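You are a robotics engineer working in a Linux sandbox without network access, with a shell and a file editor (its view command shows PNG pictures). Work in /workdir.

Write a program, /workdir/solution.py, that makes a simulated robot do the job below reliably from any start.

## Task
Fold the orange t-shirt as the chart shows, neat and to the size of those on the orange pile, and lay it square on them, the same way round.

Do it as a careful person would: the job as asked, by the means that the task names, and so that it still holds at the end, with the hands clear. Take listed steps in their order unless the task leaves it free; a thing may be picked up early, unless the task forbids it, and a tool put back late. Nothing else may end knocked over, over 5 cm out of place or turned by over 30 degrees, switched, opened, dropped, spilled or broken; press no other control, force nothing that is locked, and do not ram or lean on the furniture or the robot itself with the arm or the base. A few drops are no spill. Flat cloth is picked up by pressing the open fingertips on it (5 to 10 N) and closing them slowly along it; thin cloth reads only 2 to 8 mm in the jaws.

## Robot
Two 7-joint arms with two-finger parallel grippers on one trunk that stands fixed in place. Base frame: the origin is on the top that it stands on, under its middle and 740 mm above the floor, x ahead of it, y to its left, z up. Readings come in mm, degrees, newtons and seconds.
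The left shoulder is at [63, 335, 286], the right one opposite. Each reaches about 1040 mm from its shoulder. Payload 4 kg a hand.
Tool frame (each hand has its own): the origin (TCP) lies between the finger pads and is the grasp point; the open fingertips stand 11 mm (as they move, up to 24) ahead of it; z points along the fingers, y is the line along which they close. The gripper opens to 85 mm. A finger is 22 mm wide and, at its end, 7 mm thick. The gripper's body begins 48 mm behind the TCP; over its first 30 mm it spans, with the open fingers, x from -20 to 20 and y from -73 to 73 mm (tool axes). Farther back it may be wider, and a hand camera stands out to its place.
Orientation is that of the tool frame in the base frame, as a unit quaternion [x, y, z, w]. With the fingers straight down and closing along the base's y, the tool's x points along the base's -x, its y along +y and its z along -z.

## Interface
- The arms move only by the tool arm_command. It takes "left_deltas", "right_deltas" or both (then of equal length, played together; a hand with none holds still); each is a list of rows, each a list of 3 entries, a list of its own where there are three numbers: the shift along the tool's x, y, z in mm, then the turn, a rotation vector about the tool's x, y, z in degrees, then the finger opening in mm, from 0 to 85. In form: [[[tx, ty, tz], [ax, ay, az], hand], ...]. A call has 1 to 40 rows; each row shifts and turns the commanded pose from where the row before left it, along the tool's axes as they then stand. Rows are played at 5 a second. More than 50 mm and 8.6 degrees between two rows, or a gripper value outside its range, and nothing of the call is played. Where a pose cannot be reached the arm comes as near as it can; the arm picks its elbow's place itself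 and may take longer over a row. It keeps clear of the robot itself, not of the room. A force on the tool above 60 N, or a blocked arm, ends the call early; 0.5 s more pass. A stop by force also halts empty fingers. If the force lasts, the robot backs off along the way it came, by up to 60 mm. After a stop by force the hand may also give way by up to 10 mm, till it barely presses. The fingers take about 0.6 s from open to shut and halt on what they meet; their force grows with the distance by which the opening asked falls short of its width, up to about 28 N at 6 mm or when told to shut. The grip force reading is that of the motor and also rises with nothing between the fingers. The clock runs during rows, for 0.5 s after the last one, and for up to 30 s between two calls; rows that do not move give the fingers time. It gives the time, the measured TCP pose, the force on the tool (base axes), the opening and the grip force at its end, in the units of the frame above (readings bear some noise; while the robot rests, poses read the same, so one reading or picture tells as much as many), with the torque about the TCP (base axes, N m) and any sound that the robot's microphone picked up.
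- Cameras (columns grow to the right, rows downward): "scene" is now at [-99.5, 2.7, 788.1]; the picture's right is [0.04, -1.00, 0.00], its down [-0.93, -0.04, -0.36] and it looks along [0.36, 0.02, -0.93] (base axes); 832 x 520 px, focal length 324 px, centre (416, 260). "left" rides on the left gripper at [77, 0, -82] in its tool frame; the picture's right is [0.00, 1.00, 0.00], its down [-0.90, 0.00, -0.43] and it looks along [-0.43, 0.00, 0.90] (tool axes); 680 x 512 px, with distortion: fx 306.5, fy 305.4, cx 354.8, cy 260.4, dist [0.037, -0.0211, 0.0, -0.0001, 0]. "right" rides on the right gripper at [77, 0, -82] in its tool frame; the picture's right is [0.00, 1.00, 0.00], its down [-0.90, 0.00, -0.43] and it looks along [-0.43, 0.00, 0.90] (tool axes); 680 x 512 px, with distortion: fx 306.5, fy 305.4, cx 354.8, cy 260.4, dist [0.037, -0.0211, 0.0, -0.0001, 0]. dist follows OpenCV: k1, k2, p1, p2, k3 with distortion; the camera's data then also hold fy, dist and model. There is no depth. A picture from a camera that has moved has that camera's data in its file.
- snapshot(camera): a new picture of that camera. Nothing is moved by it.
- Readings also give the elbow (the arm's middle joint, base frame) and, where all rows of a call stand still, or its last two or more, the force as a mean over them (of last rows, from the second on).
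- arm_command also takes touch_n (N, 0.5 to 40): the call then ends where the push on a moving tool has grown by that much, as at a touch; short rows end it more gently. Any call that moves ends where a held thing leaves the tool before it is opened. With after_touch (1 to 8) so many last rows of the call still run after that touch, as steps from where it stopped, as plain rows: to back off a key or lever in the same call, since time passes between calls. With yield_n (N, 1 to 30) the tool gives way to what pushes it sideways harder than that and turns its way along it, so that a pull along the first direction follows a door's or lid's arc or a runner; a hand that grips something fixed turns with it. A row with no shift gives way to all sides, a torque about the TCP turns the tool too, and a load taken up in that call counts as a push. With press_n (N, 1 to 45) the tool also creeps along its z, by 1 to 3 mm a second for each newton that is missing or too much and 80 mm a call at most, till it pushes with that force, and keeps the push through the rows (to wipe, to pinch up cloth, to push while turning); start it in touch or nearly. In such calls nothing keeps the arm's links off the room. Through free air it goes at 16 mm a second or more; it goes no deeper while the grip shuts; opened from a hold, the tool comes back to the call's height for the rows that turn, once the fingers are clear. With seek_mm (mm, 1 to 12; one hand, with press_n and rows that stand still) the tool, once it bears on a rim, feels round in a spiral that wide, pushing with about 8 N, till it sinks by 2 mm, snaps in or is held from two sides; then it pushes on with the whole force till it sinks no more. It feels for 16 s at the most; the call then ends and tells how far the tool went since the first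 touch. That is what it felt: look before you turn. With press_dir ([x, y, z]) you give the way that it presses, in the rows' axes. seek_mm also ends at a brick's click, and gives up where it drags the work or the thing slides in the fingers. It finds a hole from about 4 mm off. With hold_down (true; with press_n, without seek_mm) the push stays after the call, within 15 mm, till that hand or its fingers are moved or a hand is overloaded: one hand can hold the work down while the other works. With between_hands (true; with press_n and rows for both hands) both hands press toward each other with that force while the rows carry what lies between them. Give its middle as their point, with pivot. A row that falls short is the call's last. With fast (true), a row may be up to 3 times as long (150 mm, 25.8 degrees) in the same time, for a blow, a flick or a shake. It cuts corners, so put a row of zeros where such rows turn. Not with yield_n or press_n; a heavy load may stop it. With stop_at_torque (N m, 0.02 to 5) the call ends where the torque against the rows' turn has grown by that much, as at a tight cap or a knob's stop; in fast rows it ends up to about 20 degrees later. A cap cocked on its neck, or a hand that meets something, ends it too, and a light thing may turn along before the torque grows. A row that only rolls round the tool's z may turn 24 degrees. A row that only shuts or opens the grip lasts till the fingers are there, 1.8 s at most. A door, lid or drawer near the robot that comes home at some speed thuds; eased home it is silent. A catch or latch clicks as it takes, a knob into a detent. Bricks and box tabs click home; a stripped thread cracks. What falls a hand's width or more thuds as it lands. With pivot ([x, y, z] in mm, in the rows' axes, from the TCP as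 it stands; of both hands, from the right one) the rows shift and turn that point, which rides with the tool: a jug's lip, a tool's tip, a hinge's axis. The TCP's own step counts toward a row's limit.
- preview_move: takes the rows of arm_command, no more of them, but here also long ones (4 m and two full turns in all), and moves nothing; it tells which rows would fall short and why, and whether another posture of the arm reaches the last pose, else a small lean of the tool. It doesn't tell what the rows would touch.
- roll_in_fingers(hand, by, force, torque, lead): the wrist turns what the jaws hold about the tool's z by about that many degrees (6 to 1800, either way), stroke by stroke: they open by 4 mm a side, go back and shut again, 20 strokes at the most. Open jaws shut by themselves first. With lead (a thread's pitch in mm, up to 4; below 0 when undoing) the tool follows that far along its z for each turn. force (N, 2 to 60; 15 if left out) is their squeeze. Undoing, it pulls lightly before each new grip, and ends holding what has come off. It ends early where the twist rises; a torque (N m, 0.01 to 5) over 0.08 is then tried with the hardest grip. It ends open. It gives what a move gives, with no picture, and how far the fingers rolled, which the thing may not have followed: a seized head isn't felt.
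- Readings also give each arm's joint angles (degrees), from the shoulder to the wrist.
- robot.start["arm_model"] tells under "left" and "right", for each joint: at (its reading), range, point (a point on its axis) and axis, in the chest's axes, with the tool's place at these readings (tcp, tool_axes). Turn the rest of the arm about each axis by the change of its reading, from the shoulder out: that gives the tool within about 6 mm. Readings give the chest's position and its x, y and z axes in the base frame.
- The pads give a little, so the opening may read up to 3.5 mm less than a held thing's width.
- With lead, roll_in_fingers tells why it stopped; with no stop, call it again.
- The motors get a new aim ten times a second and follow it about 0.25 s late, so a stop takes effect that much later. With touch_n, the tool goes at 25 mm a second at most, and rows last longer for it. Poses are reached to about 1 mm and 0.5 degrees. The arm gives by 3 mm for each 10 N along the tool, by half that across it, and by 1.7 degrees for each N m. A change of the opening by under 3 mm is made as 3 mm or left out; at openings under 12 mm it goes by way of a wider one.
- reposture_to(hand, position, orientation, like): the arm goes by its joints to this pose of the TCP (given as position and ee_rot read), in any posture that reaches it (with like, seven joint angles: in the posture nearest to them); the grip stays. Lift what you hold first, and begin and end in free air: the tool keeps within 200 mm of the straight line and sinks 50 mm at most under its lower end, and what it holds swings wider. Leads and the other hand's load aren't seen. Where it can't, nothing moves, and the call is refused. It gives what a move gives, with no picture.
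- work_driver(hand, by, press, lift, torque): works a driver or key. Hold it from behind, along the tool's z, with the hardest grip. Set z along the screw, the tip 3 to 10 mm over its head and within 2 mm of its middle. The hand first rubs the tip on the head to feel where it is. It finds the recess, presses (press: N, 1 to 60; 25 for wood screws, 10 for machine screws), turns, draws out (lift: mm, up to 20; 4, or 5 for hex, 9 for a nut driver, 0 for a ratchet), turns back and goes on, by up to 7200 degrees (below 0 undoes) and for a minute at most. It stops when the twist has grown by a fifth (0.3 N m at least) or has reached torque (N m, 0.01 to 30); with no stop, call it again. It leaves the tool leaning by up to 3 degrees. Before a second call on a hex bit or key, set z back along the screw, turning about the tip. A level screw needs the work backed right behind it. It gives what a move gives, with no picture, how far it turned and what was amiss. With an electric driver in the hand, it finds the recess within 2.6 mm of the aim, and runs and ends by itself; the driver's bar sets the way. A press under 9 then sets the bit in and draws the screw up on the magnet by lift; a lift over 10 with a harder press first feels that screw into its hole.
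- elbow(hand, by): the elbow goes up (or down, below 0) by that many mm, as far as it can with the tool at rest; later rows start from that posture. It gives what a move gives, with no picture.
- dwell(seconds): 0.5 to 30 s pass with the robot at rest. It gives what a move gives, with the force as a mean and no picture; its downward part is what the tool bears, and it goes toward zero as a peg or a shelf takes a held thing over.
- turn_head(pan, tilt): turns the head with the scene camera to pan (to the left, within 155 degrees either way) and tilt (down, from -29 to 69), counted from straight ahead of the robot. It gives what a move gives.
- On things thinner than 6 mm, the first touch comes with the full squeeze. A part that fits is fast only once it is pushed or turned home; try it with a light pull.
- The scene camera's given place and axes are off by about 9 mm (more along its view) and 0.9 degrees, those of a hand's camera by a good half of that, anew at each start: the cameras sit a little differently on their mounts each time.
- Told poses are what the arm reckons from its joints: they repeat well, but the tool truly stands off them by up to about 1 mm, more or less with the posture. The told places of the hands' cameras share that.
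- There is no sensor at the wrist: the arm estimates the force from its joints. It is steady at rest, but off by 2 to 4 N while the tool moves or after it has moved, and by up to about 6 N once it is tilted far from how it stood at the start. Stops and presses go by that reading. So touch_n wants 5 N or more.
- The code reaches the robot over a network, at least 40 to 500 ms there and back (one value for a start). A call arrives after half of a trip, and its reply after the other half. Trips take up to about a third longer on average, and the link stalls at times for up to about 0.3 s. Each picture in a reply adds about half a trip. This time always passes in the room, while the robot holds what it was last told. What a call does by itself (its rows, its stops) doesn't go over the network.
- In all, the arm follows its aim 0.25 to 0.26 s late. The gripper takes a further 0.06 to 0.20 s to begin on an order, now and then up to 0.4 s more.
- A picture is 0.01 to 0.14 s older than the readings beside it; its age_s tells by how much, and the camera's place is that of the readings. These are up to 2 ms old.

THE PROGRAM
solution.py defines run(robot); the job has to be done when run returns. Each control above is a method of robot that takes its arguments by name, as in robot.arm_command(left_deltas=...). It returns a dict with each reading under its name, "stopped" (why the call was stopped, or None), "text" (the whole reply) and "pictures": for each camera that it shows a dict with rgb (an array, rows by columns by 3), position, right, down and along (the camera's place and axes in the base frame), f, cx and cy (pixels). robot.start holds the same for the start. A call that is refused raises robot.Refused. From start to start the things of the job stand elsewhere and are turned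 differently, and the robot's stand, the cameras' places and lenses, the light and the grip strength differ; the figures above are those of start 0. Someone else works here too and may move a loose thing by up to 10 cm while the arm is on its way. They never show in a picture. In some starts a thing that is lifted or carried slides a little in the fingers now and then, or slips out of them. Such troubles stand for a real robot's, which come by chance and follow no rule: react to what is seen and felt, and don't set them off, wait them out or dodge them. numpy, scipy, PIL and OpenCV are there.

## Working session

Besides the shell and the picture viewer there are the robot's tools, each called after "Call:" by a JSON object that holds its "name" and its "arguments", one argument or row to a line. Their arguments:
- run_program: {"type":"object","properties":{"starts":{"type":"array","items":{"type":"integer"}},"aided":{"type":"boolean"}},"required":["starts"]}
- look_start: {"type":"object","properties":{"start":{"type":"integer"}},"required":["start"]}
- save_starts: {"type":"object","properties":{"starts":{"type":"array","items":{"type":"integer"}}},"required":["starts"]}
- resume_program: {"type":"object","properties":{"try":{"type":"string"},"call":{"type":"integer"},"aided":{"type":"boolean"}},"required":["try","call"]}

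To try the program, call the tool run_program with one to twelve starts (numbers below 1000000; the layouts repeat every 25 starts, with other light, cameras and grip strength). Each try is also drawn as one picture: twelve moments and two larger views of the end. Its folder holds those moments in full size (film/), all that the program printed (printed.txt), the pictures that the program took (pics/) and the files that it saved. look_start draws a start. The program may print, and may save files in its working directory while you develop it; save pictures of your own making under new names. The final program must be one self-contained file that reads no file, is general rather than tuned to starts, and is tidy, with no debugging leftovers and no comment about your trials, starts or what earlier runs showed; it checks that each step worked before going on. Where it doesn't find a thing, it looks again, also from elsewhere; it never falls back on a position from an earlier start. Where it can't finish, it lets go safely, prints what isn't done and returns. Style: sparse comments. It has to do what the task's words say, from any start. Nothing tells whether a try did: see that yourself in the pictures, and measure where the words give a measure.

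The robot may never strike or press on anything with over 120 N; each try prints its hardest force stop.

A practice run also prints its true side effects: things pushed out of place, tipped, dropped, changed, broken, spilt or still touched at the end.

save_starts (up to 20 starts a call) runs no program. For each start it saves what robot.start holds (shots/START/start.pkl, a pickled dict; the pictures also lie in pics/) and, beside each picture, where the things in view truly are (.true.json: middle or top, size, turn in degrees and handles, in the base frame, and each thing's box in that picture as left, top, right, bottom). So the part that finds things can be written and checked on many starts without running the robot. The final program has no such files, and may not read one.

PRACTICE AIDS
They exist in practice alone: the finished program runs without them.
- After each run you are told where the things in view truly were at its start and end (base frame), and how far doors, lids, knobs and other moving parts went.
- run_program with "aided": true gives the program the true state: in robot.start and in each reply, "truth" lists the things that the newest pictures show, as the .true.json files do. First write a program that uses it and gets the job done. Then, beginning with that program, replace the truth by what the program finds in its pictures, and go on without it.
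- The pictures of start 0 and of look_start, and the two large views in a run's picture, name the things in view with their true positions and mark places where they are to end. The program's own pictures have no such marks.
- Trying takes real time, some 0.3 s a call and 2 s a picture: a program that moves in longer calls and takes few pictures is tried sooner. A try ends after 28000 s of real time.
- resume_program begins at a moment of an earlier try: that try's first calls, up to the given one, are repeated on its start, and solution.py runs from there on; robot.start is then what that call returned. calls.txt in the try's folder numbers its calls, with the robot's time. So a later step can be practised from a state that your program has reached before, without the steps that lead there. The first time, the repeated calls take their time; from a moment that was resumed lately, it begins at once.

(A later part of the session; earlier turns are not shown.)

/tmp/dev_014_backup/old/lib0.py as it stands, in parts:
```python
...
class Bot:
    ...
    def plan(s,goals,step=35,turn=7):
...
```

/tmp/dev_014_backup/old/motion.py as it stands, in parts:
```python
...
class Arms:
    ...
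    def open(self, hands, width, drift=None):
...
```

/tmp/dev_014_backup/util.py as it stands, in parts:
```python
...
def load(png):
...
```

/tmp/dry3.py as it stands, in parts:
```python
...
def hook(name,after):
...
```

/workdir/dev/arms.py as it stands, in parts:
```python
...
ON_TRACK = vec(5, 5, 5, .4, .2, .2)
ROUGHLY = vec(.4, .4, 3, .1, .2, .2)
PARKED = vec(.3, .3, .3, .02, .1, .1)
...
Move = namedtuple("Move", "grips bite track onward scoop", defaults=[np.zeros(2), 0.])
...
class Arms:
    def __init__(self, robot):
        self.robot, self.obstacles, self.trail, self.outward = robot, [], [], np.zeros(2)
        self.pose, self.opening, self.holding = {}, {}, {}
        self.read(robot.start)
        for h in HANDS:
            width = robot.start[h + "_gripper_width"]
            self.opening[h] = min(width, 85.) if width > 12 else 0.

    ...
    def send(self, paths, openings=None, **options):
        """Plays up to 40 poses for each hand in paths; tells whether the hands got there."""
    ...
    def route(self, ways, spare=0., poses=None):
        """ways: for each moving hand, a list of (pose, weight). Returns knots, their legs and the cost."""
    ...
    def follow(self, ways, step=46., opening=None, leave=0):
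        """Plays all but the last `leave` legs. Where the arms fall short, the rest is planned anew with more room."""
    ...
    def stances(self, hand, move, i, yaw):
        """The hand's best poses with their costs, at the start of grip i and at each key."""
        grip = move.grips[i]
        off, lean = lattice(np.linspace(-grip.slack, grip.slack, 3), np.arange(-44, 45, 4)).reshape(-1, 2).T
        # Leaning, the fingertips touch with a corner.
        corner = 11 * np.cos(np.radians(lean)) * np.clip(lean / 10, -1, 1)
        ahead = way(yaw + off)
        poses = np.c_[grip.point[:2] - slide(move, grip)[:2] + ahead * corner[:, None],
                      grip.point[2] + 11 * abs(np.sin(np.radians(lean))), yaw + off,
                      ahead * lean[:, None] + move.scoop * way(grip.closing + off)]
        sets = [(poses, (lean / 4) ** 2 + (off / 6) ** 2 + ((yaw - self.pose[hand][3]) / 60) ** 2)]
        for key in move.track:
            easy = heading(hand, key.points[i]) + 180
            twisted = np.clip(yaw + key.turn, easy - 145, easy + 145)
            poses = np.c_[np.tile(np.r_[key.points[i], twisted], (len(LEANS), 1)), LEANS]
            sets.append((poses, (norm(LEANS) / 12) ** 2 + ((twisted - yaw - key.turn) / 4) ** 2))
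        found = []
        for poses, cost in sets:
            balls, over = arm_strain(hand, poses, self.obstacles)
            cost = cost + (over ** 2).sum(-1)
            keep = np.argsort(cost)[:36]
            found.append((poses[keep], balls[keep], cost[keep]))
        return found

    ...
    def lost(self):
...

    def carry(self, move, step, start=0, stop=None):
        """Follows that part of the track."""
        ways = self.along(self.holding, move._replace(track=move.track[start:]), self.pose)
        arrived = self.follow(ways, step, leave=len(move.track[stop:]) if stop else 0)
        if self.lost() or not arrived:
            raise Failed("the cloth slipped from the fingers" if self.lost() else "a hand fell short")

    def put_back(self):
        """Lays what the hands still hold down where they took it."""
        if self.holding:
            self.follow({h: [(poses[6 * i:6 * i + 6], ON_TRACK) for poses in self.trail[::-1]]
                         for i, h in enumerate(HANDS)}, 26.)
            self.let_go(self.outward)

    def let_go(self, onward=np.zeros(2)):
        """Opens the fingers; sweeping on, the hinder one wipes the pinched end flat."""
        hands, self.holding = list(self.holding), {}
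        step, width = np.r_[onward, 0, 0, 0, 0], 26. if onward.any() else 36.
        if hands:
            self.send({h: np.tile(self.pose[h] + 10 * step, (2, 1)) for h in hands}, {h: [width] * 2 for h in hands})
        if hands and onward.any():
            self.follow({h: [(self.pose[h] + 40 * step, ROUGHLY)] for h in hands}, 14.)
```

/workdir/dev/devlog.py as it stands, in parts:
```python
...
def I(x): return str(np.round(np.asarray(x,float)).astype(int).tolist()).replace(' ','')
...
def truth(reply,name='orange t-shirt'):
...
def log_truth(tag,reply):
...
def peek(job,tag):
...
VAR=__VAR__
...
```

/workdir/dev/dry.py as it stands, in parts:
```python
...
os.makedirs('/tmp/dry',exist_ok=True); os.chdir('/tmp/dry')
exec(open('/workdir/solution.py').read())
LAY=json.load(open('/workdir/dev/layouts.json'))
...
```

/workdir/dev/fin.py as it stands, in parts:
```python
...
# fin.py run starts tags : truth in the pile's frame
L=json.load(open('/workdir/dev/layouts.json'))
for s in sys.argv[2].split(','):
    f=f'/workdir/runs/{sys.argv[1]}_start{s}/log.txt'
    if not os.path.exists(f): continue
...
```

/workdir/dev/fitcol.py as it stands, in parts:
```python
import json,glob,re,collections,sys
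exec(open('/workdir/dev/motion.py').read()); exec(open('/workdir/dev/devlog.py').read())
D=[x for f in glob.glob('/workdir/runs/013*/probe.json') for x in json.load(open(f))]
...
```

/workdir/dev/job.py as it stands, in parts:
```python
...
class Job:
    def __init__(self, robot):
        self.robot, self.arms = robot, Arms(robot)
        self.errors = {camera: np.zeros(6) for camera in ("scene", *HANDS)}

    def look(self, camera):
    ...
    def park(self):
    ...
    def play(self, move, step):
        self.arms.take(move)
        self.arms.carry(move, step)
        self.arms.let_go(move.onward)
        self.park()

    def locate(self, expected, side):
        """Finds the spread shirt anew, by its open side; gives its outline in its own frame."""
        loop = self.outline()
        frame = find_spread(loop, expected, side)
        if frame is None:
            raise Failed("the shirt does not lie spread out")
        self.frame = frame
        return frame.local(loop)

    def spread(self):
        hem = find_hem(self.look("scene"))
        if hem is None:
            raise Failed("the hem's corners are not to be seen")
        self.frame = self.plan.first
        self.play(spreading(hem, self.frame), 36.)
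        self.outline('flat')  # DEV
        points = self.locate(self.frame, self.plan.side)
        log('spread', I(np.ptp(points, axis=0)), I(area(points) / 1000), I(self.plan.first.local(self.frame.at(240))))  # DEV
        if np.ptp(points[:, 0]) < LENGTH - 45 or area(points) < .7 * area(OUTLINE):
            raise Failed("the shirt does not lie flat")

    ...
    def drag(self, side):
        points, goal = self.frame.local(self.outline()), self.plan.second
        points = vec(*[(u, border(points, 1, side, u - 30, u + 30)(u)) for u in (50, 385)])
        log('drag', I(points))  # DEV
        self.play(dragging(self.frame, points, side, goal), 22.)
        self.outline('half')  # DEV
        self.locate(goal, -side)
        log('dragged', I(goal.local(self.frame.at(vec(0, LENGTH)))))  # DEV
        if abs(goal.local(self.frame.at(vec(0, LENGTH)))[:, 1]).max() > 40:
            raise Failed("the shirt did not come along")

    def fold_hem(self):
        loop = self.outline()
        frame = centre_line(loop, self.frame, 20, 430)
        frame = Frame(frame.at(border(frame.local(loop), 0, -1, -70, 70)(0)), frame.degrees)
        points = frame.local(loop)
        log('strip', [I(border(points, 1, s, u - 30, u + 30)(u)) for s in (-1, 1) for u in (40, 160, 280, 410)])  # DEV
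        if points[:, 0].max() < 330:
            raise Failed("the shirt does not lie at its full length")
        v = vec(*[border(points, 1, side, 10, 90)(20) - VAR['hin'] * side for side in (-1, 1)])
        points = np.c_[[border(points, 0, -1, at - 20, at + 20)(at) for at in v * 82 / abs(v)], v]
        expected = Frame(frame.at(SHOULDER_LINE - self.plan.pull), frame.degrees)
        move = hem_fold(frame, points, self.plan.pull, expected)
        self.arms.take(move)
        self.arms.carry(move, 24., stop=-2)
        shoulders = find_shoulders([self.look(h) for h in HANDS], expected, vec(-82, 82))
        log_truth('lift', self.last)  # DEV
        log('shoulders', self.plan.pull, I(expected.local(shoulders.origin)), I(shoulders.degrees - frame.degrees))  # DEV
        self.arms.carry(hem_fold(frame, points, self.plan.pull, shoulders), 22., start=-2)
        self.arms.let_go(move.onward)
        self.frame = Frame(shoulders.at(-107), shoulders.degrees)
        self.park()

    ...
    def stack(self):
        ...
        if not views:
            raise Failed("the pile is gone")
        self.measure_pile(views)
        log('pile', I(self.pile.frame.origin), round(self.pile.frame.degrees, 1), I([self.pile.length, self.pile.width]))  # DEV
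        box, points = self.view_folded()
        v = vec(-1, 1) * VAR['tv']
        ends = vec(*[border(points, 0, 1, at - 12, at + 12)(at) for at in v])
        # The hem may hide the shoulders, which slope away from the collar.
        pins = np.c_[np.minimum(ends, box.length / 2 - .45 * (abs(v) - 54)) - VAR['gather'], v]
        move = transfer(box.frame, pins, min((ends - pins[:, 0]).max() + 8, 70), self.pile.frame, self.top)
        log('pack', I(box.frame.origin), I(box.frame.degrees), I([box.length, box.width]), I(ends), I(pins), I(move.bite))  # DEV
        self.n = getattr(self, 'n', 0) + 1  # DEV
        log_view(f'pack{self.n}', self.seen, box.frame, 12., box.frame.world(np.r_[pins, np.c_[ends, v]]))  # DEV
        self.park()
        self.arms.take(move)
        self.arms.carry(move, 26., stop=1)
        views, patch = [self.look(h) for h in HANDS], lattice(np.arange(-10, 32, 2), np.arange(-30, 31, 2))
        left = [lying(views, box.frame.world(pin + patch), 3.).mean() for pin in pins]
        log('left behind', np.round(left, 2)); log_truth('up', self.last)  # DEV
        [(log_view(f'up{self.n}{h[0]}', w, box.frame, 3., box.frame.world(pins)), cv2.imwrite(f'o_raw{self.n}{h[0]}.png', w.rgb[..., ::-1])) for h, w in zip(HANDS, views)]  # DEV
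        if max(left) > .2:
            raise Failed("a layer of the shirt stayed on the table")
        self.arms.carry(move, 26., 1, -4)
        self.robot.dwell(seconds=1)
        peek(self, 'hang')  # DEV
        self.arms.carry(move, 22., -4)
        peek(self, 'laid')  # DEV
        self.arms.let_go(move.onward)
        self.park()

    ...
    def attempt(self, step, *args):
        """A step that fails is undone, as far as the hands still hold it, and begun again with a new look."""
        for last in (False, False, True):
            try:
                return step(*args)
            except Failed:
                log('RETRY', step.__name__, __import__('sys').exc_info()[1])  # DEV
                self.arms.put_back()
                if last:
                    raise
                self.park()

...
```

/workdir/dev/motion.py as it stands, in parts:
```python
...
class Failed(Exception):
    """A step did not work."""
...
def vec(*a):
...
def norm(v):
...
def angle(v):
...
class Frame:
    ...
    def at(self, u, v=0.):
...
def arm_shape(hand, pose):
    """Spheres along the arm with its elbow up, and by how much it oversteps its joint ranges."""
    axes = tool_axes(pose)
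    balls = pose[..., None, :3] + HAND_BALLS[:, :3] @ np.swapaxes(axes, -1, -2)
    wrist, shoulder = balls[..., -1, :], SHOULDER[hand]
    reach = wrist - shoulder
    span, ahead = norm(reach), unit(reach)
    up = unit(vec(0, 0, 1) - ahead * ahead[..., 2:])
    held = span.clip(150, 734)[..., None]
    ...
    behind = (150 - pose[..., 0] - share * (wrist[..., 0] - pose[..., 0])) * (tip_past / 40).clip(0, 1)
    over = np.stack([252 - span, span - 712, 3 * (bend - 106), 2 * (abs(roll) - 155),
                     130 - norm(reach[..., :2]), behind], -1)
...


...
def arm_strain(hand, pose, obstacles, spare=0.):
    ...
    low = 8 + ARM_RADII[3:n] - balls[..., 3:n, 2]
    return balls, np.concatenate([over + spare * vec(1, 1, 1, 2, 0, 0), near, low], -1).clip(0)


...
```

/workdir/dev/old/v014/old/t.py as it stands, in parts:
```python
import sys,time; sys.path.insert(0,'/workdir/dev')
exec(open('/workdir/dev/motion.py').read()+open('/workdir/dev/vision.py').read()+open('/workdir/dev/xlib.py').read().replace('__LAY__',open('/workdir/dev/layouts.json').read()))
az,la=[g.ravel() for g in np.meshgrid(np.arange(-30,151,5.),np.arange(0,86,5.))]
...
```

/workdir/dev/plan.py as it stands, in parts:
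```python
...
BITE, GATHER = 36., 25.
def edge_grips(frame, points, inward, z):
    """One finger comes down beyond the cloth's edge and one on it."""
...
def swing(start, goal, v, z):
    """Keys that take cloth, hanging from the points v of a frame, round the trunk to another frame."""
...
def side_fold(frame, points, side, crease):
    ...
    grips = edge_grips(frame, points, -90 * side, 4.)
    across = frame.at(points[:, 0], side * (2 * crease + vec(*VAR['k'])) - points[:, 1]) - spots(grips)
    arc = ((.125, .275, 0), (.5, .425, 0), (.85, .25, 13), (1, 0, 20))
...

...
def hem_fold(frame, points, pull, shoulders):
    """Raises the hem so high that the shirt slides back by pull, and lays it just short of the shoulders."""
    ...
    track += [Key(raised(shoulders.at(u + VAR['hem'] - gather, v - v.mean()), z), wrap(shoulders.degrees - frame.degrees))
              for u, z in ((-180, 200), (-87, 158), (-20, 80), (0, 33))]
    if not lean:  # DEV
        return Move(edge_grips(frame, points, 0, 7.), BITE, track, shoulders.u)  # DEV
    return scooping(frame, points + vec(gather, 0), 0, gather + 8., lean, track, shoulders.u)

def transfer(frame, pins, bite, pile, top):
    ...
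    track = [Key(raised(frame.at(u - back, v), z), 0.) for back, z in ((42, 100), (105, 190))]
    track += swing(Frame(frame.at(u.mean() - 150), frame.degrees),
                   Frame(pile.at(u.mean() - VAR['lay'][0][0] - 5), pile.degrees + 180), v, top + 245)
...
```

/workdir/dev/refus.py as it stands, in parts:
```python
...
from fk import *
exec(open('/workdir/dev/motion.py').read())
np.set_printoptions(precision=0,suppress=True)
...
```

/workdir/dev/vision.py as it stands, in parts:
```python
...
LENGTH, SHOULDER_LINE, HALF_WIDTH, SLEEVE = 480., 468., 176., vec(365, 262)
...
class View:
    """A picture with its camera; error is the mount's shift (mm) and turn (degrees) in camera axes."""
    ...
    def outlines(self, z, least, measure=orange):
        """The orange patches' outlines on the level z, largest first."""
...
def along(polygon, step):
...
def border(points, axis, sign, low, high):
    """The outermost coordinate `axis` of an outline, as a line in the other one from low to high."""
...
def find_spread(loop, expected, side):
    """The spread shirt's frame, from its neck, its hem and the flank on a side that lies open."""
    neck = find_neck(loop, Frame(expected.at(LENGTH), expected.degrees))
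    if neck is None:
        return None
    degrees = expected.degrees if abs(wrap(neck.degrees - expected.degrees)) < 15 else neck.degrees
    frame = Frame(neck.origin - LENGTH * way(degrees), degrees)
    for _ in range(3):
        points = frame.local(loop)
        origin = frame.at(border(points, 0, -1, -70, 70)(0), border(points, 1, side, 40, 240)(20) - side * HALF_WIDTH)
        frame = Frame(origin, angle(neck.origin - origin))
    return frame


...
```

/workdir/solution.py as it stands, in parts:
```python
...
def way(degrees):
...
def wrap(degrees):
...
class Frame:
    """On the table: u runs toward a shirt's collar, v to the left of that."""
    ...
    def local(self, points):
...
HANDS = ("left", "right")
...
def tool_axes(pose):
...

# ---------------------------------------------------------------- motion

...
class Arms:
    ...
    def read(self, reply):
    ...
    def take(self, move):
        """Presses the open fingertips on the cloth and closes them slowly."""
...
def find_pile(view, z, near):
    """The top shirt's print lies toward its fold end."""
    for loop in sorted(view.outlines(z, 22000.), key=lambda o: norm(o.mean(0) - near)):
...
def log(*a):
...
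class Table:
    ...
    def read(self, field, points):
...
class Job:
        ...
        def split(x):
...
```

View /workdir/pics/t.png

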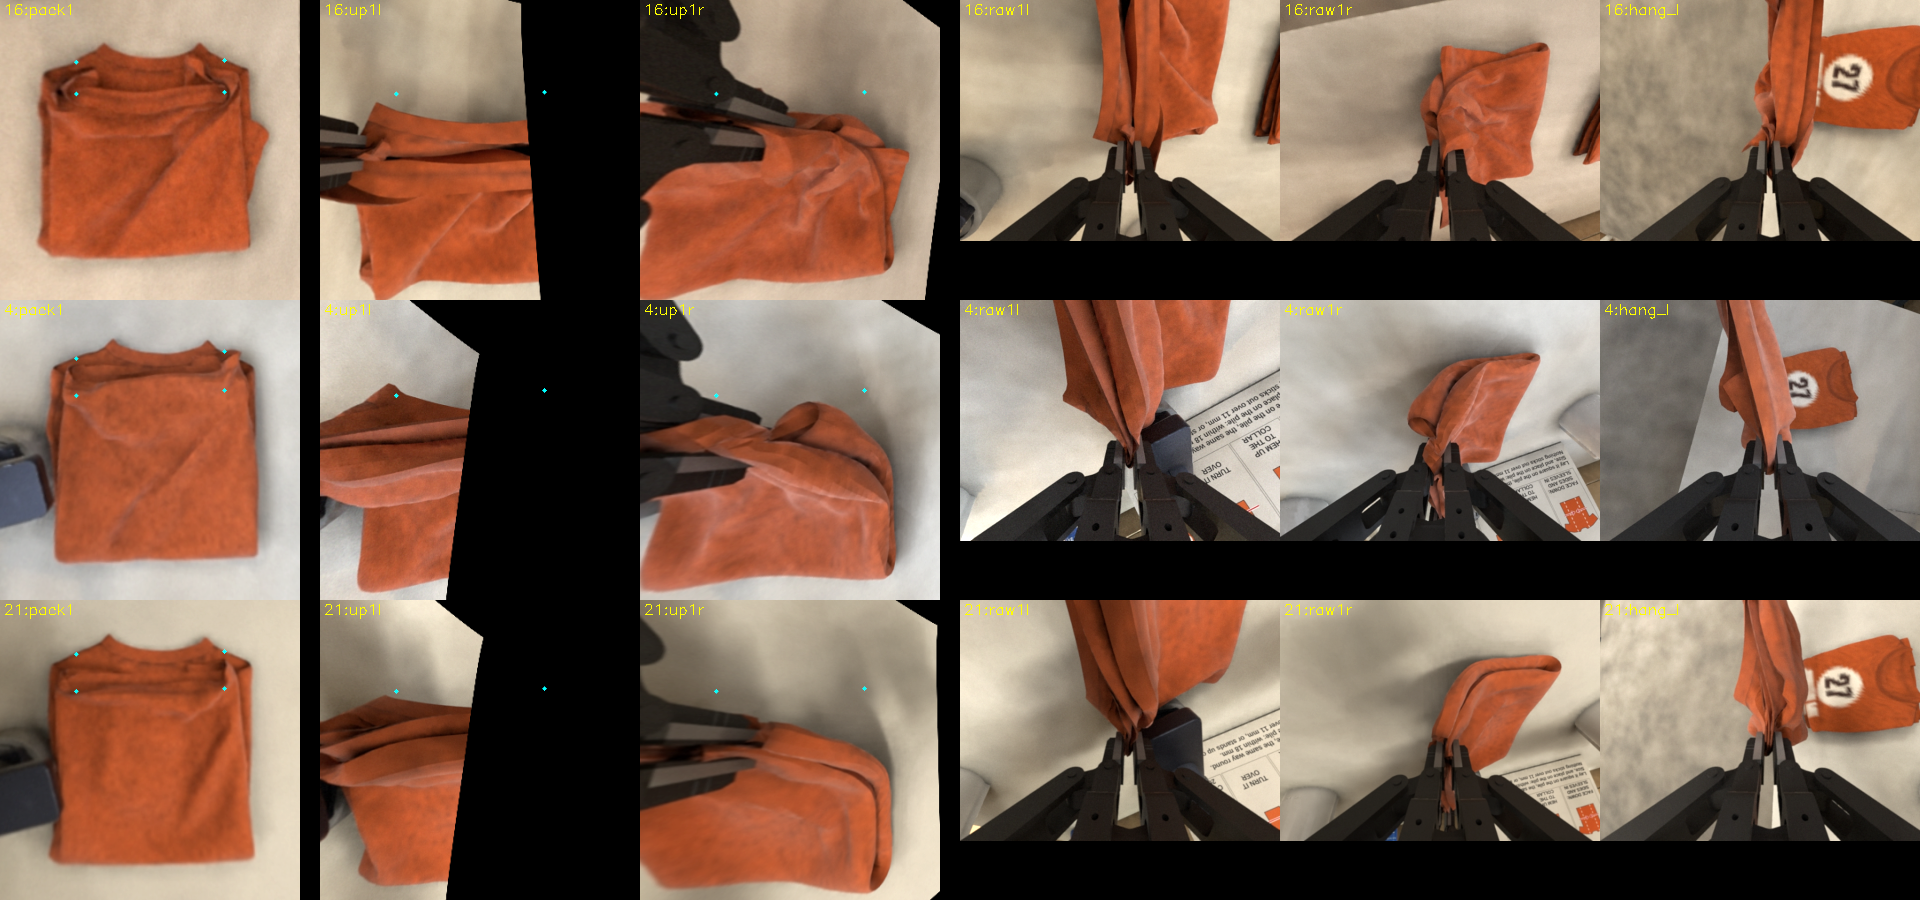

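```bash
cd /workdir && for s in 1 2 4 8 17; do echo "== $s"; awk '/^pack/{p=1} p' runs/017_start$s/log.txt | grep "^t=" | grep -oE "[lr] \[[^]]*\] e[^w]*w[0-9.]+" | awk '{w=substr($NF,2)+0; if (w<15) a[$1]=a[$1]" "w} END{print "l",a["l"]; print "r",a["r"]}'; done
cat > dev/sweep.py <<'E'
import sys,re,json,numpy as np
exec(open('/workdir/solution.py').read().split('# ---------------------------------------------------------------- motion')[0])
L=json.load(open('/workdir/dev/layouts.json'))
for s in sys.argv[2].split(','):
    l=L[str(int(s)%25)]; P=Frame(l['pile'],l['pyaw']+90)
    T=open(f'/workdir/runs/{sys.argv[1]}_start{s}/log.txt').read().split('\n')
    i=[k for k,x in enumerate(T) if x.startswith('## laid')]
    if not i: continue
    i=i[-1]; take=[x for x in T[:i] if x.startswith('take')][-1]; tk=eval(take[take.index('{'):])
    before=[x for x in T[:i] if x.startswith('t=')][-1]; after=[x for x in T[i:] if x.startswith('t=')][:2]
    def get(x,h): m=re.search(r'\| '+h[0]+r' (\[.*?\]) e\S+ F(\[.*?\])',x); return np.array(eval(m[1]),float),eval(m[2])
    box=lambda tag:P.local(np.array(eval([x for x in T if x.startswith('## '+tag)][-1].split(' c ')[1])))
    for h in HANDS:
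        p,F=get(before,h); q,F2=get(after[1],h); t=np.array(eval(tk[h]),float); sg=np.sign(P.local(p)[1])
        ax=tool_axes(q); y=ax[:,1]*np.sign(ax[:2,1]@P.u)
        low=min((q[:3]-y*a+b*ax[:,0])[2] for a in (13,20) for b in (-11,11))
        fe=[[int(c[0]) for c in box(tag) if c[0]<0 and c[1]*sg>0] for tag in ('laid','end')]; ce=[int(c[0]) for c in box('end') if c[0]>0 and c[1]*sg>0]
        print(s,h[0],'at',np.int32(P.local(p)),'z',p[2],'fwd %.0f side %.0f (pick %.0f) in %.0f'%(p[4:]@P.u,p[4:]@way(p[3]),t[4:]@way(t[3]),-sg*p[4:]@P.v),'yaw %.0f'%(sg*(wrap(2*(p[3]-P.degrees-90))/2)),'low %.0f'%low,'F',F[2],F2[2],'fold end',fe,'collar',ce)
E
python3 dev/sweep.py 018 0,1,4,6,7,8,13,17,21
```

```text
== 1
l  7.9 7.3 7.3 7.3 7.3
r  5 4 4 4 4
== 2
l  4.8 4.8 4.4 4.4
r  5.2 4.8 4.8 4.8
== 4
l  6.5 5.3 4.7 4.7
r  7.8 4.7 4.7 4.3
== 8
l  4.1 3.1 3.1
r  7.9 4.3 4.3
== 17
l  7.9 7.6 7.6
r  7.2 6.5 6.5
0 l at [68 76] z 65.0 fwd 40 side -51 (pick 16) in -44 yaw -11 low 47 F 10 10 fold end [[-87], [-84]] collar [146]
0 r at [ 64 -86] z 56.0 fwd -27 side -1 (pick -0) in 1 yaw 1 low 61 F 4 0 fold end [[-115], [-115]] collar [94]
1 l at [ 65 -81] z 62.0 fwd 7 side -32 (pick -4) in 31 yaw 12 low 53 F 0 -1 fold end [[-111], [-111]] collar [105]
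1 r at [70 70] z 61.0 fwd -22 side 4 (pick 12) in -1 yaw -12 low 65 F 5 2 fold end [[-102], [-101]] collar [127]
4 l at [ 58 -94] z 61.0 fwd 37 side -27 (pick 16) in 20 yaw 11 low 43 F -2 2 fold end [[-89], [-75]] collar [143]
4 r at [67 71] z 58.0 fwd -24 side -1 (pick 24) in -1 yaw -1 low 63 F 3 0 fold end [[-114], [-114]] collar [114]
6 l at [ 63 -75] z 58.0 fwd -4 side -13 (pick -24) in 13 yaw 1 low 53 F 4 1 fold end [[-109], [-105]] collar [79]
6 r at [68 86] z 59.0 fwd -9 side -21 (pick 4) in 19 yaw -17 low 53 F 5 -1 fold end [[-103], [-72]] collar [148]
7 l at [ 73 -73] z 58.0 fwd -1 side 17 (pick 24) in 17 yaw 1 low 50 F 5 1 fold end [[-124], [-125]] collar [108]
7 r at [67 94] z 58.0 fwd -5 side 9 (pick 20) in -9 yaw 8 low 55 F 6 0 fold end [[-110], [-110]] collar [117]
8 l at [ 67 -95] z 61.0 fwd -6 side 37 (pick -12) in 37 yaw -10 low 50 F 4 1 fold end [[-111], [-111]] collar [110]
8 r at [68 71] z 58.0 fwd -23 side 3 (pick 24) in -1 yaw -10 low 60 F 1 0 fold end [[-110], [-108]] collar [111]
13 l at [ 62 -96] z 61.0 fwd 15 side -20 (pick 16) in 17 yaw 11 low 49 F 1 0 fold end [[-113], [-113]] collar [105]
13 r at [73 72] z 61.0 fwd -27 side -1 (pick 24) in -2 yaw -1 low 67 F 2 2 fold end [[-110], [-110]] collar [113]
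17 l at [ 72 -77] z 63.0 fwd 13 side -51 (pick -8) in 54 yaw -9 low 46 F 4 2 fold end [[-113], [-102]] collar [115]
17 r at [71 82] z 60.0 fwd -22 side 0 (pick -0) in -0 yaw -1 low 65 F 2 0 fold end [[-114], [-116]] collar [89]
21 l at [ 68 -98] z 57.0 fwd 7 side -18 (pick 16) in 17 yaw 12 low 49 F 2 1 fold end [[-121], [-121]] collar [102]
21 r at [75 70] z 58.0 fwd -27 side -0 (pick 24) in -1 yaw -1 low 63 F 2 1 fold end [[-117], [-116]] collar [115]
```

```bash
cd /workdir && cat > dev/sides.py <<'E'
import sys,re,json,numpy as np
exec(open('/workdir/solution.py').read().split('# ---------------------------------------------------------------- motion')[0])
for s in sys.argv[2].split(','):
    T=open(f'/workdir/runs/{sys.argv[1]}_start{s}/log.txt').read().split('\n')
    for i,x in enumerate(T):
        m=re.match(r'side (\S+) (\S+) (\S+) (\S+)',x)
        if not m: continue
        side=int(m[1]); F=Frame(eval(m[2]),float(m[3])); on=-side*F.v
        J=[k for k in range(i,len(T)) if T[k].startswith('crease')]
        if not J: continue
        j=J[0]; rows=[y for y in T[i:j] if y.startswith('t=')]
        def get(x,h): m=re.search(r'\| '+h[0]+r' (\[.*?\]) e\S+ F(\[.*?\]) w(\S+)',x); return (np.array(eval(m[1]),float),eval(m[2]),float(m[3])) if m else None
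        k=max(n for n,y in enumerate(rows) if get(y,'left') and get(y,'left')[2]<12)
        out=[]
        for h in HANDS:
            p,_,w=get(rows[k],h); q=get(rows[k+2],h)[0]; ax=tool_axes(q); y=ax[:,1]*np.sign(ax[:2,1]@on)
            low=min((q[:3]-y*a+b*ax[:,0])[2] for a in (13,20) for b in (-11,11))
            out.append((F.local(p)[0],'v %3d fwd %3.0f side %3.0f low %2.0f w %.1f'%(side*F.local(p)[1],p[4:]@on,p[4:]@way(p[3]),low,w)))
        out.sort(); print('%2s'%s,'%2d'%side,m[4],'| hem',out[0][1],'| sleeve',out[1][1],'|',T[j])
E
python3 dev/sides.py 018 0,1,2,4,6,7,8,9,13,16,17,21
```

```text
 0  1 [[20,168],[385,225]] | hem v  76 fwd -22 side  -0 low 25 w 3.6 | sleeve v  47 fwd -23 side   2 low 25 w 2.4 | crease [112,121,123,123]
 0 -1 [[20,-171],[387,-239]] | hem v  74 fwd -13 side   9 low 20 w 3.2 | sleeve v  36 fwd -21 side  16 low 21 w 4.8 | crease [116,123,124,127]
 1  1 [[20,167],[381,247]] | hem v  78 fwd -22 side   0 low 22 w 2.6 | sleeve v  26 fwd -22 side   0 low 19 w 2.6 | crease [121,131,132,130]
 1 -1 [[20,-175],[382,-239]] | hem v  69 fwd -21 side   0 low 20 w 2.6 | sleeve v  32 fwd -22 side  -1 low 22 w 2.6 | crease [115,123,124,125]
 2  1 [[20,164],[385,206]] | hem v  81 fwd -22 side  -1 low 25 w 4.0 | sleeve v  63 fwd -27 side  10 low 23 w 3.6 | crease [110,130,131,127]
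 2 -1 [[20,-166],[378,-233]] | hem v  77 fwd -11 side  -4 low 18 w 2.9 | sleeve v  43 fwd -20 side  14 low 19 w 3.6 | crease [115,121,123,126]
 4  1 [[20,181],[344,227]] | hem v  60 fwd -29 side  10 low 25 w 4.0 | sleeve v  44 fwd -22 side   4 low 25 w 4.0 | crease [114,117,118,118]
 4 -1 [[20,-174],[343,-250]] | hem v  68 fwd -32 side  17 low 24 w 3.7 | sleeve v  21 fwd -19 side   6 low 21 w 3.7 | crease [116,120,122,124]
 6 -1 [[20,-173],[369,-211]] | hem v  75 fwd -16 side -26 low 10 w 3.0 | sleeve v  65 fwd -21 side  -0 low 21 w 2.7 | crease [114,128,125,124]
 6  1 [[20,158],[385,220]] | hem v  87 fwd -19 side  10 low 16 w 3.4 | sleeve v  56 fwd -13 side  -2 low 16 w 3.0 | crease [99,124,127,126]
 7 -1 [[20,-171],[383,-211]] | hem v  76 fwd -36 side  11 low 27 w 2.2 | sleeve v  66 fwd -23 side  -4 low 24 w 3.0 | crease [117,124,121,124]
 7  1 [[20,174],[343,236]] | hem v  74 fwd -14 side  24 low 16 w 3.0 | sleeve v  39 fwd -10 side   2 low 18 w 3.0 | crease [121,126,126,124]
 8  1 [[20,171],[386,235]] | hem v  76 fwd -22 side   0 low 22 w 3.1 | sleeve v  40 fwd -22 side  -0 low 21 w 3.6 | crease [117,121,122,119]
 8 -1 [[20,-176],[383,-226]] | hem v  68 fwd -22 side   0 low 22 w 1.9 | sleeve v  50 fwd -22 side   0 low 21 w 2.4 | crease [118,120,123,123]
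 9 -1 [[20,-171],[385,-228]] | hem v  73 fwd -22 side   0 low 24 w 2.0 | sleeve v  47 fwd -22 side   4 low 23 w 2.9 | crease [120,122,118,117]
 9  1 [[20,176],[385,223]] | hem v  68 fwd -13 side  12 low 17 w 2.9 | sleeve v  48 fwd -18 side  16 low 18 w 3.2 | crease [116,123,126,125]
13  1 [[20,170],[366,228]] | hem v  71 fwd -39 side  -4 low 28 w 3.6 | sleeve v  41 fwd -22 side  -4 low 24 w 3.6 | crease [118,120,120,118]
13 -1 [[20,-176],[344,-249]] | hem v  65 fwd -19 side  23 low 20 w 2.9 | sleeve v  19 fwd -19 side   5 low 17 w 3.2 | crease [117,121,122,127]
16  1 [[20,171],[374,227]] | hem v  73 fwd -23 side   0 low 22 w 2.4 | sleeve v  45 fwd -22 side  -0 low 22 w 3.2 | crease [123,126,126,120]
16 -1 [[20,-176],[387,-192]] | hem v  67 fwd -22 side   1 low 21 w 2.4 | sleeve v  79 fwd -22 side  -1 low 23 w 2.4 | crease [115,123,127,124]
17 -1 [[20,-174],[381,-207]] | hem v  67 fwd -19 side   4 low 18 w 2.9 | sleeve v  64 fwd -22 side   1 low 22 w 3.2 | crease [120,126,124,127]
17  1 [[20,176],[378,232]] | hem v  68 fwd -22 side   1 low 22 w 3.2 | sleeve v  38 fwd -22 side  -1 low 21 w 3.6 | crease [115,126,126,123]
21  1 [[20,181],[343,229]] | hem v  62 fwd -29 side   7 low 26 w 3.2 | sleeve v  42 fwd -22 side   3 low 24 w 3.2 | crease [115,120,121,122]
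21 -1 [[20,-172],[343,-248]] | hem v  72 fwd -22 side  27 low 17 w 3.2 | sleeve v  24 fwd -19 side   5 low 21 w 3.7 | crease [118,123,125,125]
```

```bash
cd /workdir && python3 - <<'E'
import re
def sub(f,a,b,n=1):
    s=open(f).read(); assert s.count(a)>=1,(f,a); assert n==0 or s.count(a)==n,(f,a,s.count(a)); open(f,'w').write(s.replace(a,b))
sub('dev/motion.py',"over = np.stack([252 - span, span - 712, 3 * (bend - 106), 2 * (abs(roll) - 155),","over = np.stack([3 * (254 - span), span - 712, 3 * (bend - 106), 1.5 * (abs(roll) - 155),")
sub('dev/motion.py',"spare * vec(1, 1, 1, 2, 0, 0)","spare * vec(2, 1, 1, 2, 0, 0)")
sub('dev/arms.py',"(off / 6) ** 2","(off / 2) ** 2")
s=open('dev/arms.py').read()
i=s.index("    def carry(self, move, step")
s=s[:i]+'''    def carry(self, move, step, start=0, stop=None):
        """Follows that part of the track."""
        ways = self.along(self.holding, move._replace(track=move.track[start:]), self.pose)
        if stop is None and move.onward.any():
            # A hand that has to lean forward wraps cloth round its finger, so it stops short.
            for h, end in zip(HANDS, self.route(ways)[0][-1].reshape(2, 6)):
                for pose, _ in ways[h][-2:]:
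                    pose[:3] += max(end[4:] @ move.onward - 10, 0) * np.r_[-.6 * move.onward, .3]
        arrived = self.follow(ways, step, leave=len(move.track[stop:]) if stop else 0)
        if self.lost() or not arrived:
            raise Failed("the cloth slipped from the fingers" if self.lost() else "a hand fell short")

    def lay(self, move, step, start=0):
        self.carry(move, step, start)
        self.hook and self.hook()  # DEV
        self.let_go(move.onward, move.track[-1].points[0, 2] - 6)

    def put_back(self):
        """Lays what the hands still hold down where they took it."""
        if self.holding:
            self.follow({h: [(poses[6 * i:6 * i + 6], ON_TRACK) for poses in self.trail[::-1]]
                         for i, h in enumerate(HANDS)}, 26.)
            self.let_go(self.outward, 18.)

    def let_go(self, onward=np.zeros(2), level=None):
        """Opens the fingers; sweeping on at that level, they wipe the pinched end flat."""
        hands, self.holding = list(self.holding), {}
        paths, widths, ends = {}, {}, {}
        for h in hands:
            pose, width = self.pose[h].copy(), 36.
            if onward.any():
                width = 20 + 2 * min(self.reply[h + "_gripper_width"], 8)
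                pose[:2] += (width / 2 - 3) * onward
                pose[4:] += np.clip(-8 - pose[4:] @ onward, 0, 22) * onward
                pose[2] = level + abs(tool_axes(pose)[2, :2]) @ vec(11, width / 2 + 7)
                ends[h] = [(pose + np.r_[42 * onward, 0, 0, 0, 0], WIPING)]
            paths[h], widths[h] = np.linspace(self.pose[h], pose, 4)[1:], [width] * 3
        if paths:
            self.send(paths, widths)
        if ends:
            self.follow(ends, 14.)
'''
s=s.replace("ROUGHLY = vec(","WIPING = vec(.4, .4, 8, .1, .5, .5)\nROUGHLY = vec(")
s=s.replace("        self.pose, self.opening, self.holding = {}, {}, {}\n","        self.pose, self.opening, self.holding = {}, {}, {}\n        self.hook = None  # DEV\n")
open('dev/arms.py','w').write(s)

sub('dev/plan.py',"side * (2 * crease + vec(*VAR['k'])) - points[:, 1])","side * (2 * crease + vec(*VAR['k'])) - points[:, 1])")
sub('dev/plan.py',"(-20, 80), (0, 33))]\n    if not lean:  # DEV\n        return Move(edge_grips(frame, points, 0, 7.), BITE, track, shoulders.u)  # DEV\n","(-20, 80), (0, VAR['hz']))]\n")
sub('dev/plan.py',"    track += swing(Frame(frame.at(u.mean() - 150)","    v = v * VAR['taut']\n    track += swing(Frame(frame.at(u.mean() - 150)")

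sub('dev/vision.py','''    """The spread shirt's frame, from its neck, its hem and the flank on a side that lies open."""
    neck = find_neck(loop, Frame(expected.at(LENGTH), expected.degrees))
    if neck is None:
        return None
    degrees = expected.degrees if abs(wrap(neck.degrees - expected.degrees)) < 15 else neck.degrees
    frame = Frame(neck.origin - LENGTH * way(degrees), degrees)
    for _ in range(3):
        points = frame.local(loop)
        origin = frame.at(border(points, 0, -1, -70, 70)(0), border(points, 1, side, 40, 240)(20) - side * HALF_WIDTH)
        frame = Frame(origin, angle(neck.origin - origin))
    return frame
''','''    """The spread shirt's frame, from its hem, the flank on a side that lies open, and its neck if that shows."""
    neck, frame = find_neck(loop, Frame(expected.at(LENGTH), expected.degrees)), expected
    if neck:
        degrees = expected.degrees if abs(wrap(neck.degrees - expected.degrees)) < 15 else neck.degrees
        frame = Frame(neck.origin - LENGTH * way(degrees), degrees)
    for _ in range(3):
        points = frame.local(loop)
        middle = border(points, 1, side, 40, 240) - side * HALF_WIDTH
        origin = frame.at(border(points, 0, -1, -70, 70)(0), middle(20))
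        frame = Frame(origin, angle((neck.origin if neck else frame.at(240, middle(240))) - origin))
    return frame
''')
E
cat > /tmp/tfs.py <<'E'
import re,glob,json,sys
exec(open('/workdir/solution.py').read())
_fn=find_neck
for s in (0,1,2,4,6,7,8,9,13,16,17,21):
    d=f'/workdir/runs/018_start{s}/'; T=open(d+'log.txt').read()
    err=np.array(eval(re.search(r'scene (\[.*?\]) top',T)[1]))
    sides=re.findall(r'^side (\S+) (\S+) (\S+)',T,re.M)
    fs=sorted(glob.glob(d+'pics/*_scene.json'))
    for side,o,a in sides:
        side=int(side); E=Frame(eval(o),float(a)); best=None
        for f in fs[2:]:
            p=json.load(open(f)); p['rgb']=cv2.imread(f[:-4]+'png')[...,::-1]
            v=View(p,err); L=v.outlines(4.,60000.)
            if not L: continue
            loop=L[0]; loop=along(loop[(abs(loop[:, 1]) > 42) | (loop[:, 0] > 112)], 2.)
            find_neck=_fn
            try: A=find_spread(loop,E,side)
            except Failed: continue
            if norm(A.origin-E.origin)<4:
                find_neck=lambda *a:None
                B=find_spread(loop,Frame(E.at(10,15),E.degrees+3),side); best=(I(A.local(B.at(vec(0,480)))),f[-14:])
        print(s,side,best)
E
python3 - <<'E'
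import re
f='/workdir/dev/job.py'; s=open(f).read()
def sub(a,b):
    global s
    assert s.count(a)==1,(a,s.count(a)); s=s.replace(a,b)
sub("""        self.errors = {camera: np.zeros(6) for camera in ("scene", *HANDS)}
""","""        self.errors, self.tries = {camera: np.zeros(6) for camera in ("scene", *HANDS)}, 0
""")
sub("""        self.arms.carry(move, step)
        self.arms.let_go(move.onward)
        self.park()
""","""        self.arms.lay(move, step)
        self.park()
""")
sub("""        frame = find_spread(loop, expected, side)
        if frame is None:
            raise Failed("the shirt does not lie spread out")
        self.frame = frame
        return frame.local(loop)
""","""        self.frame = find_spread(loop, expected, side)
        return self.frame.local(loop)
""")
sub("""    def spread(self):
        hem =""","""    def spread(self):
        self.park()
        hem =""")
sub("""[:, 1]).max() > 40:""","""[:, 1]).max() > (24, 32, 45)[self.tries]:""")
sub("""        self.arms.carry(hem_fold(frame, points, self.plan.pull, shoulders), 22., start=-2)
        self.arms.let_go(move.onward)
""","""        self.arms.lay(hem_fold(frame, points, self.plan.pull, shoulders), 22., start=-2)
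""")
sub("- VAR['gather'], v]","- VAR['gather'] - 4 * self.tries, v]")
sub("""        log('left behind', np.round(left, 2)); log_truth('up', self.last)  # DEV
""","""        held = [self.arms.reply[h + "_gripper_width"] for h in HANDS]
        log('left behind', np.round(left, 2), held); log_truth('up', self.last)  # DEV
""")
sub("""        if max(left) > .2:
""","""        if max(left) > (.3, .3, .6)[self.tries] or min(held) < (4.6, 4.2, 2.5)[self.tries]:
""")
sub("""        self.arms.carry(move, 22., -4)
        peek(self, 'laid')  # DEV
        self.arms.let_go(move.onward)
""","""        self.arms.hook = lambda: peek(self, 'laid')  # DEV
        self.arms.lay(move, 22., -4)
""")
sub("""        for last in (False, False, True):
""","""        for self.tries in range(3):
""")
sub("                if last:\n","                if self.tries == 2:\n")
open(f,'w').write(s)
f='/workdir/dev/devlog.py'; s=open(f).read()
sub("""    for h in HANDS:
        w=job.look(h); cv2.imwrite(f'o_{tag}_{h[0]}.png',w.rgb[...,::-1])
""","""    if not truth(job.robot.start): return
    job.look('left')
    if not truth(job.last): job.look('right')
""")
open(f,'w').write(s)
E
cat > dev/var.txt <<'E'
BASE=dict(hem=-16,k=(33,32),gather=42,ts=16.,tv=84,hs=(8.,30),hin=20,hz=30,taut=1.04,lay=((218,190),(123,125),(38,60),(-4,22)))
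PER={}
E
python3 dev/build.py && cd /tmp && python3 /tmp/tfs.py
```

```text
0 1 ('[[0,1],[479,-35]]', '064_scene.json')
0 -1 ('[[0,0],[480,-8]]', '106_scene.json')
1 1 ('[[0,0],[480,-2]]', '053_scene.json')
1 -1 ('[[0,0],[480,-1]]', '091_scene.json')
2 1 ('[[0,1],[480,-16]]', '076_scene.json')
2 -1 ('[[0,1],[480,-14]]', '121_scene.json')
4 1 ('[[0,0],[480,-1]]', '054_scene.json')
4 -1 ('[[0,0],[480,2]]', '099_scene.json')
6 -1 ('[[0,-1],[480,21]]', '057_scene.json')
6 1 ('[[0,-1],[480,15]]', '100_scene.json')
7 -1 ('[[0,0],[480,-2]]', '056_scene.json')
7 1 ('[[0,0],[480,2]]', '103_scene.json')
8 1 ('[[0,-1],[480,10]]', '047_scene.json')
8 -1 ('[[0,0],[480,7]]', '085_scene.json')
9 -1 ('[[0,-2],[477,51]]', '113_scene.json')
9 1 ('[[0,0],[480,3]]', '096_scene.json')
13 1 ('[[0,-1],[480,8]]', '056_scene.json')
13 -1 ('[[0,0],[480,2]]', '100_scene.json')
16 1 None
16 -1 None
17 -1 ('[[0,0],[480,11]]', '062_scene.json')
17 1 ('[[0,0],[480,9]]', '101_scene.json')
21 1 ('[[0,-1],[480,9]]', '056_scene.json')
21 -1 ('[[0,0],[480,-1]]', '097_scene.json')
```

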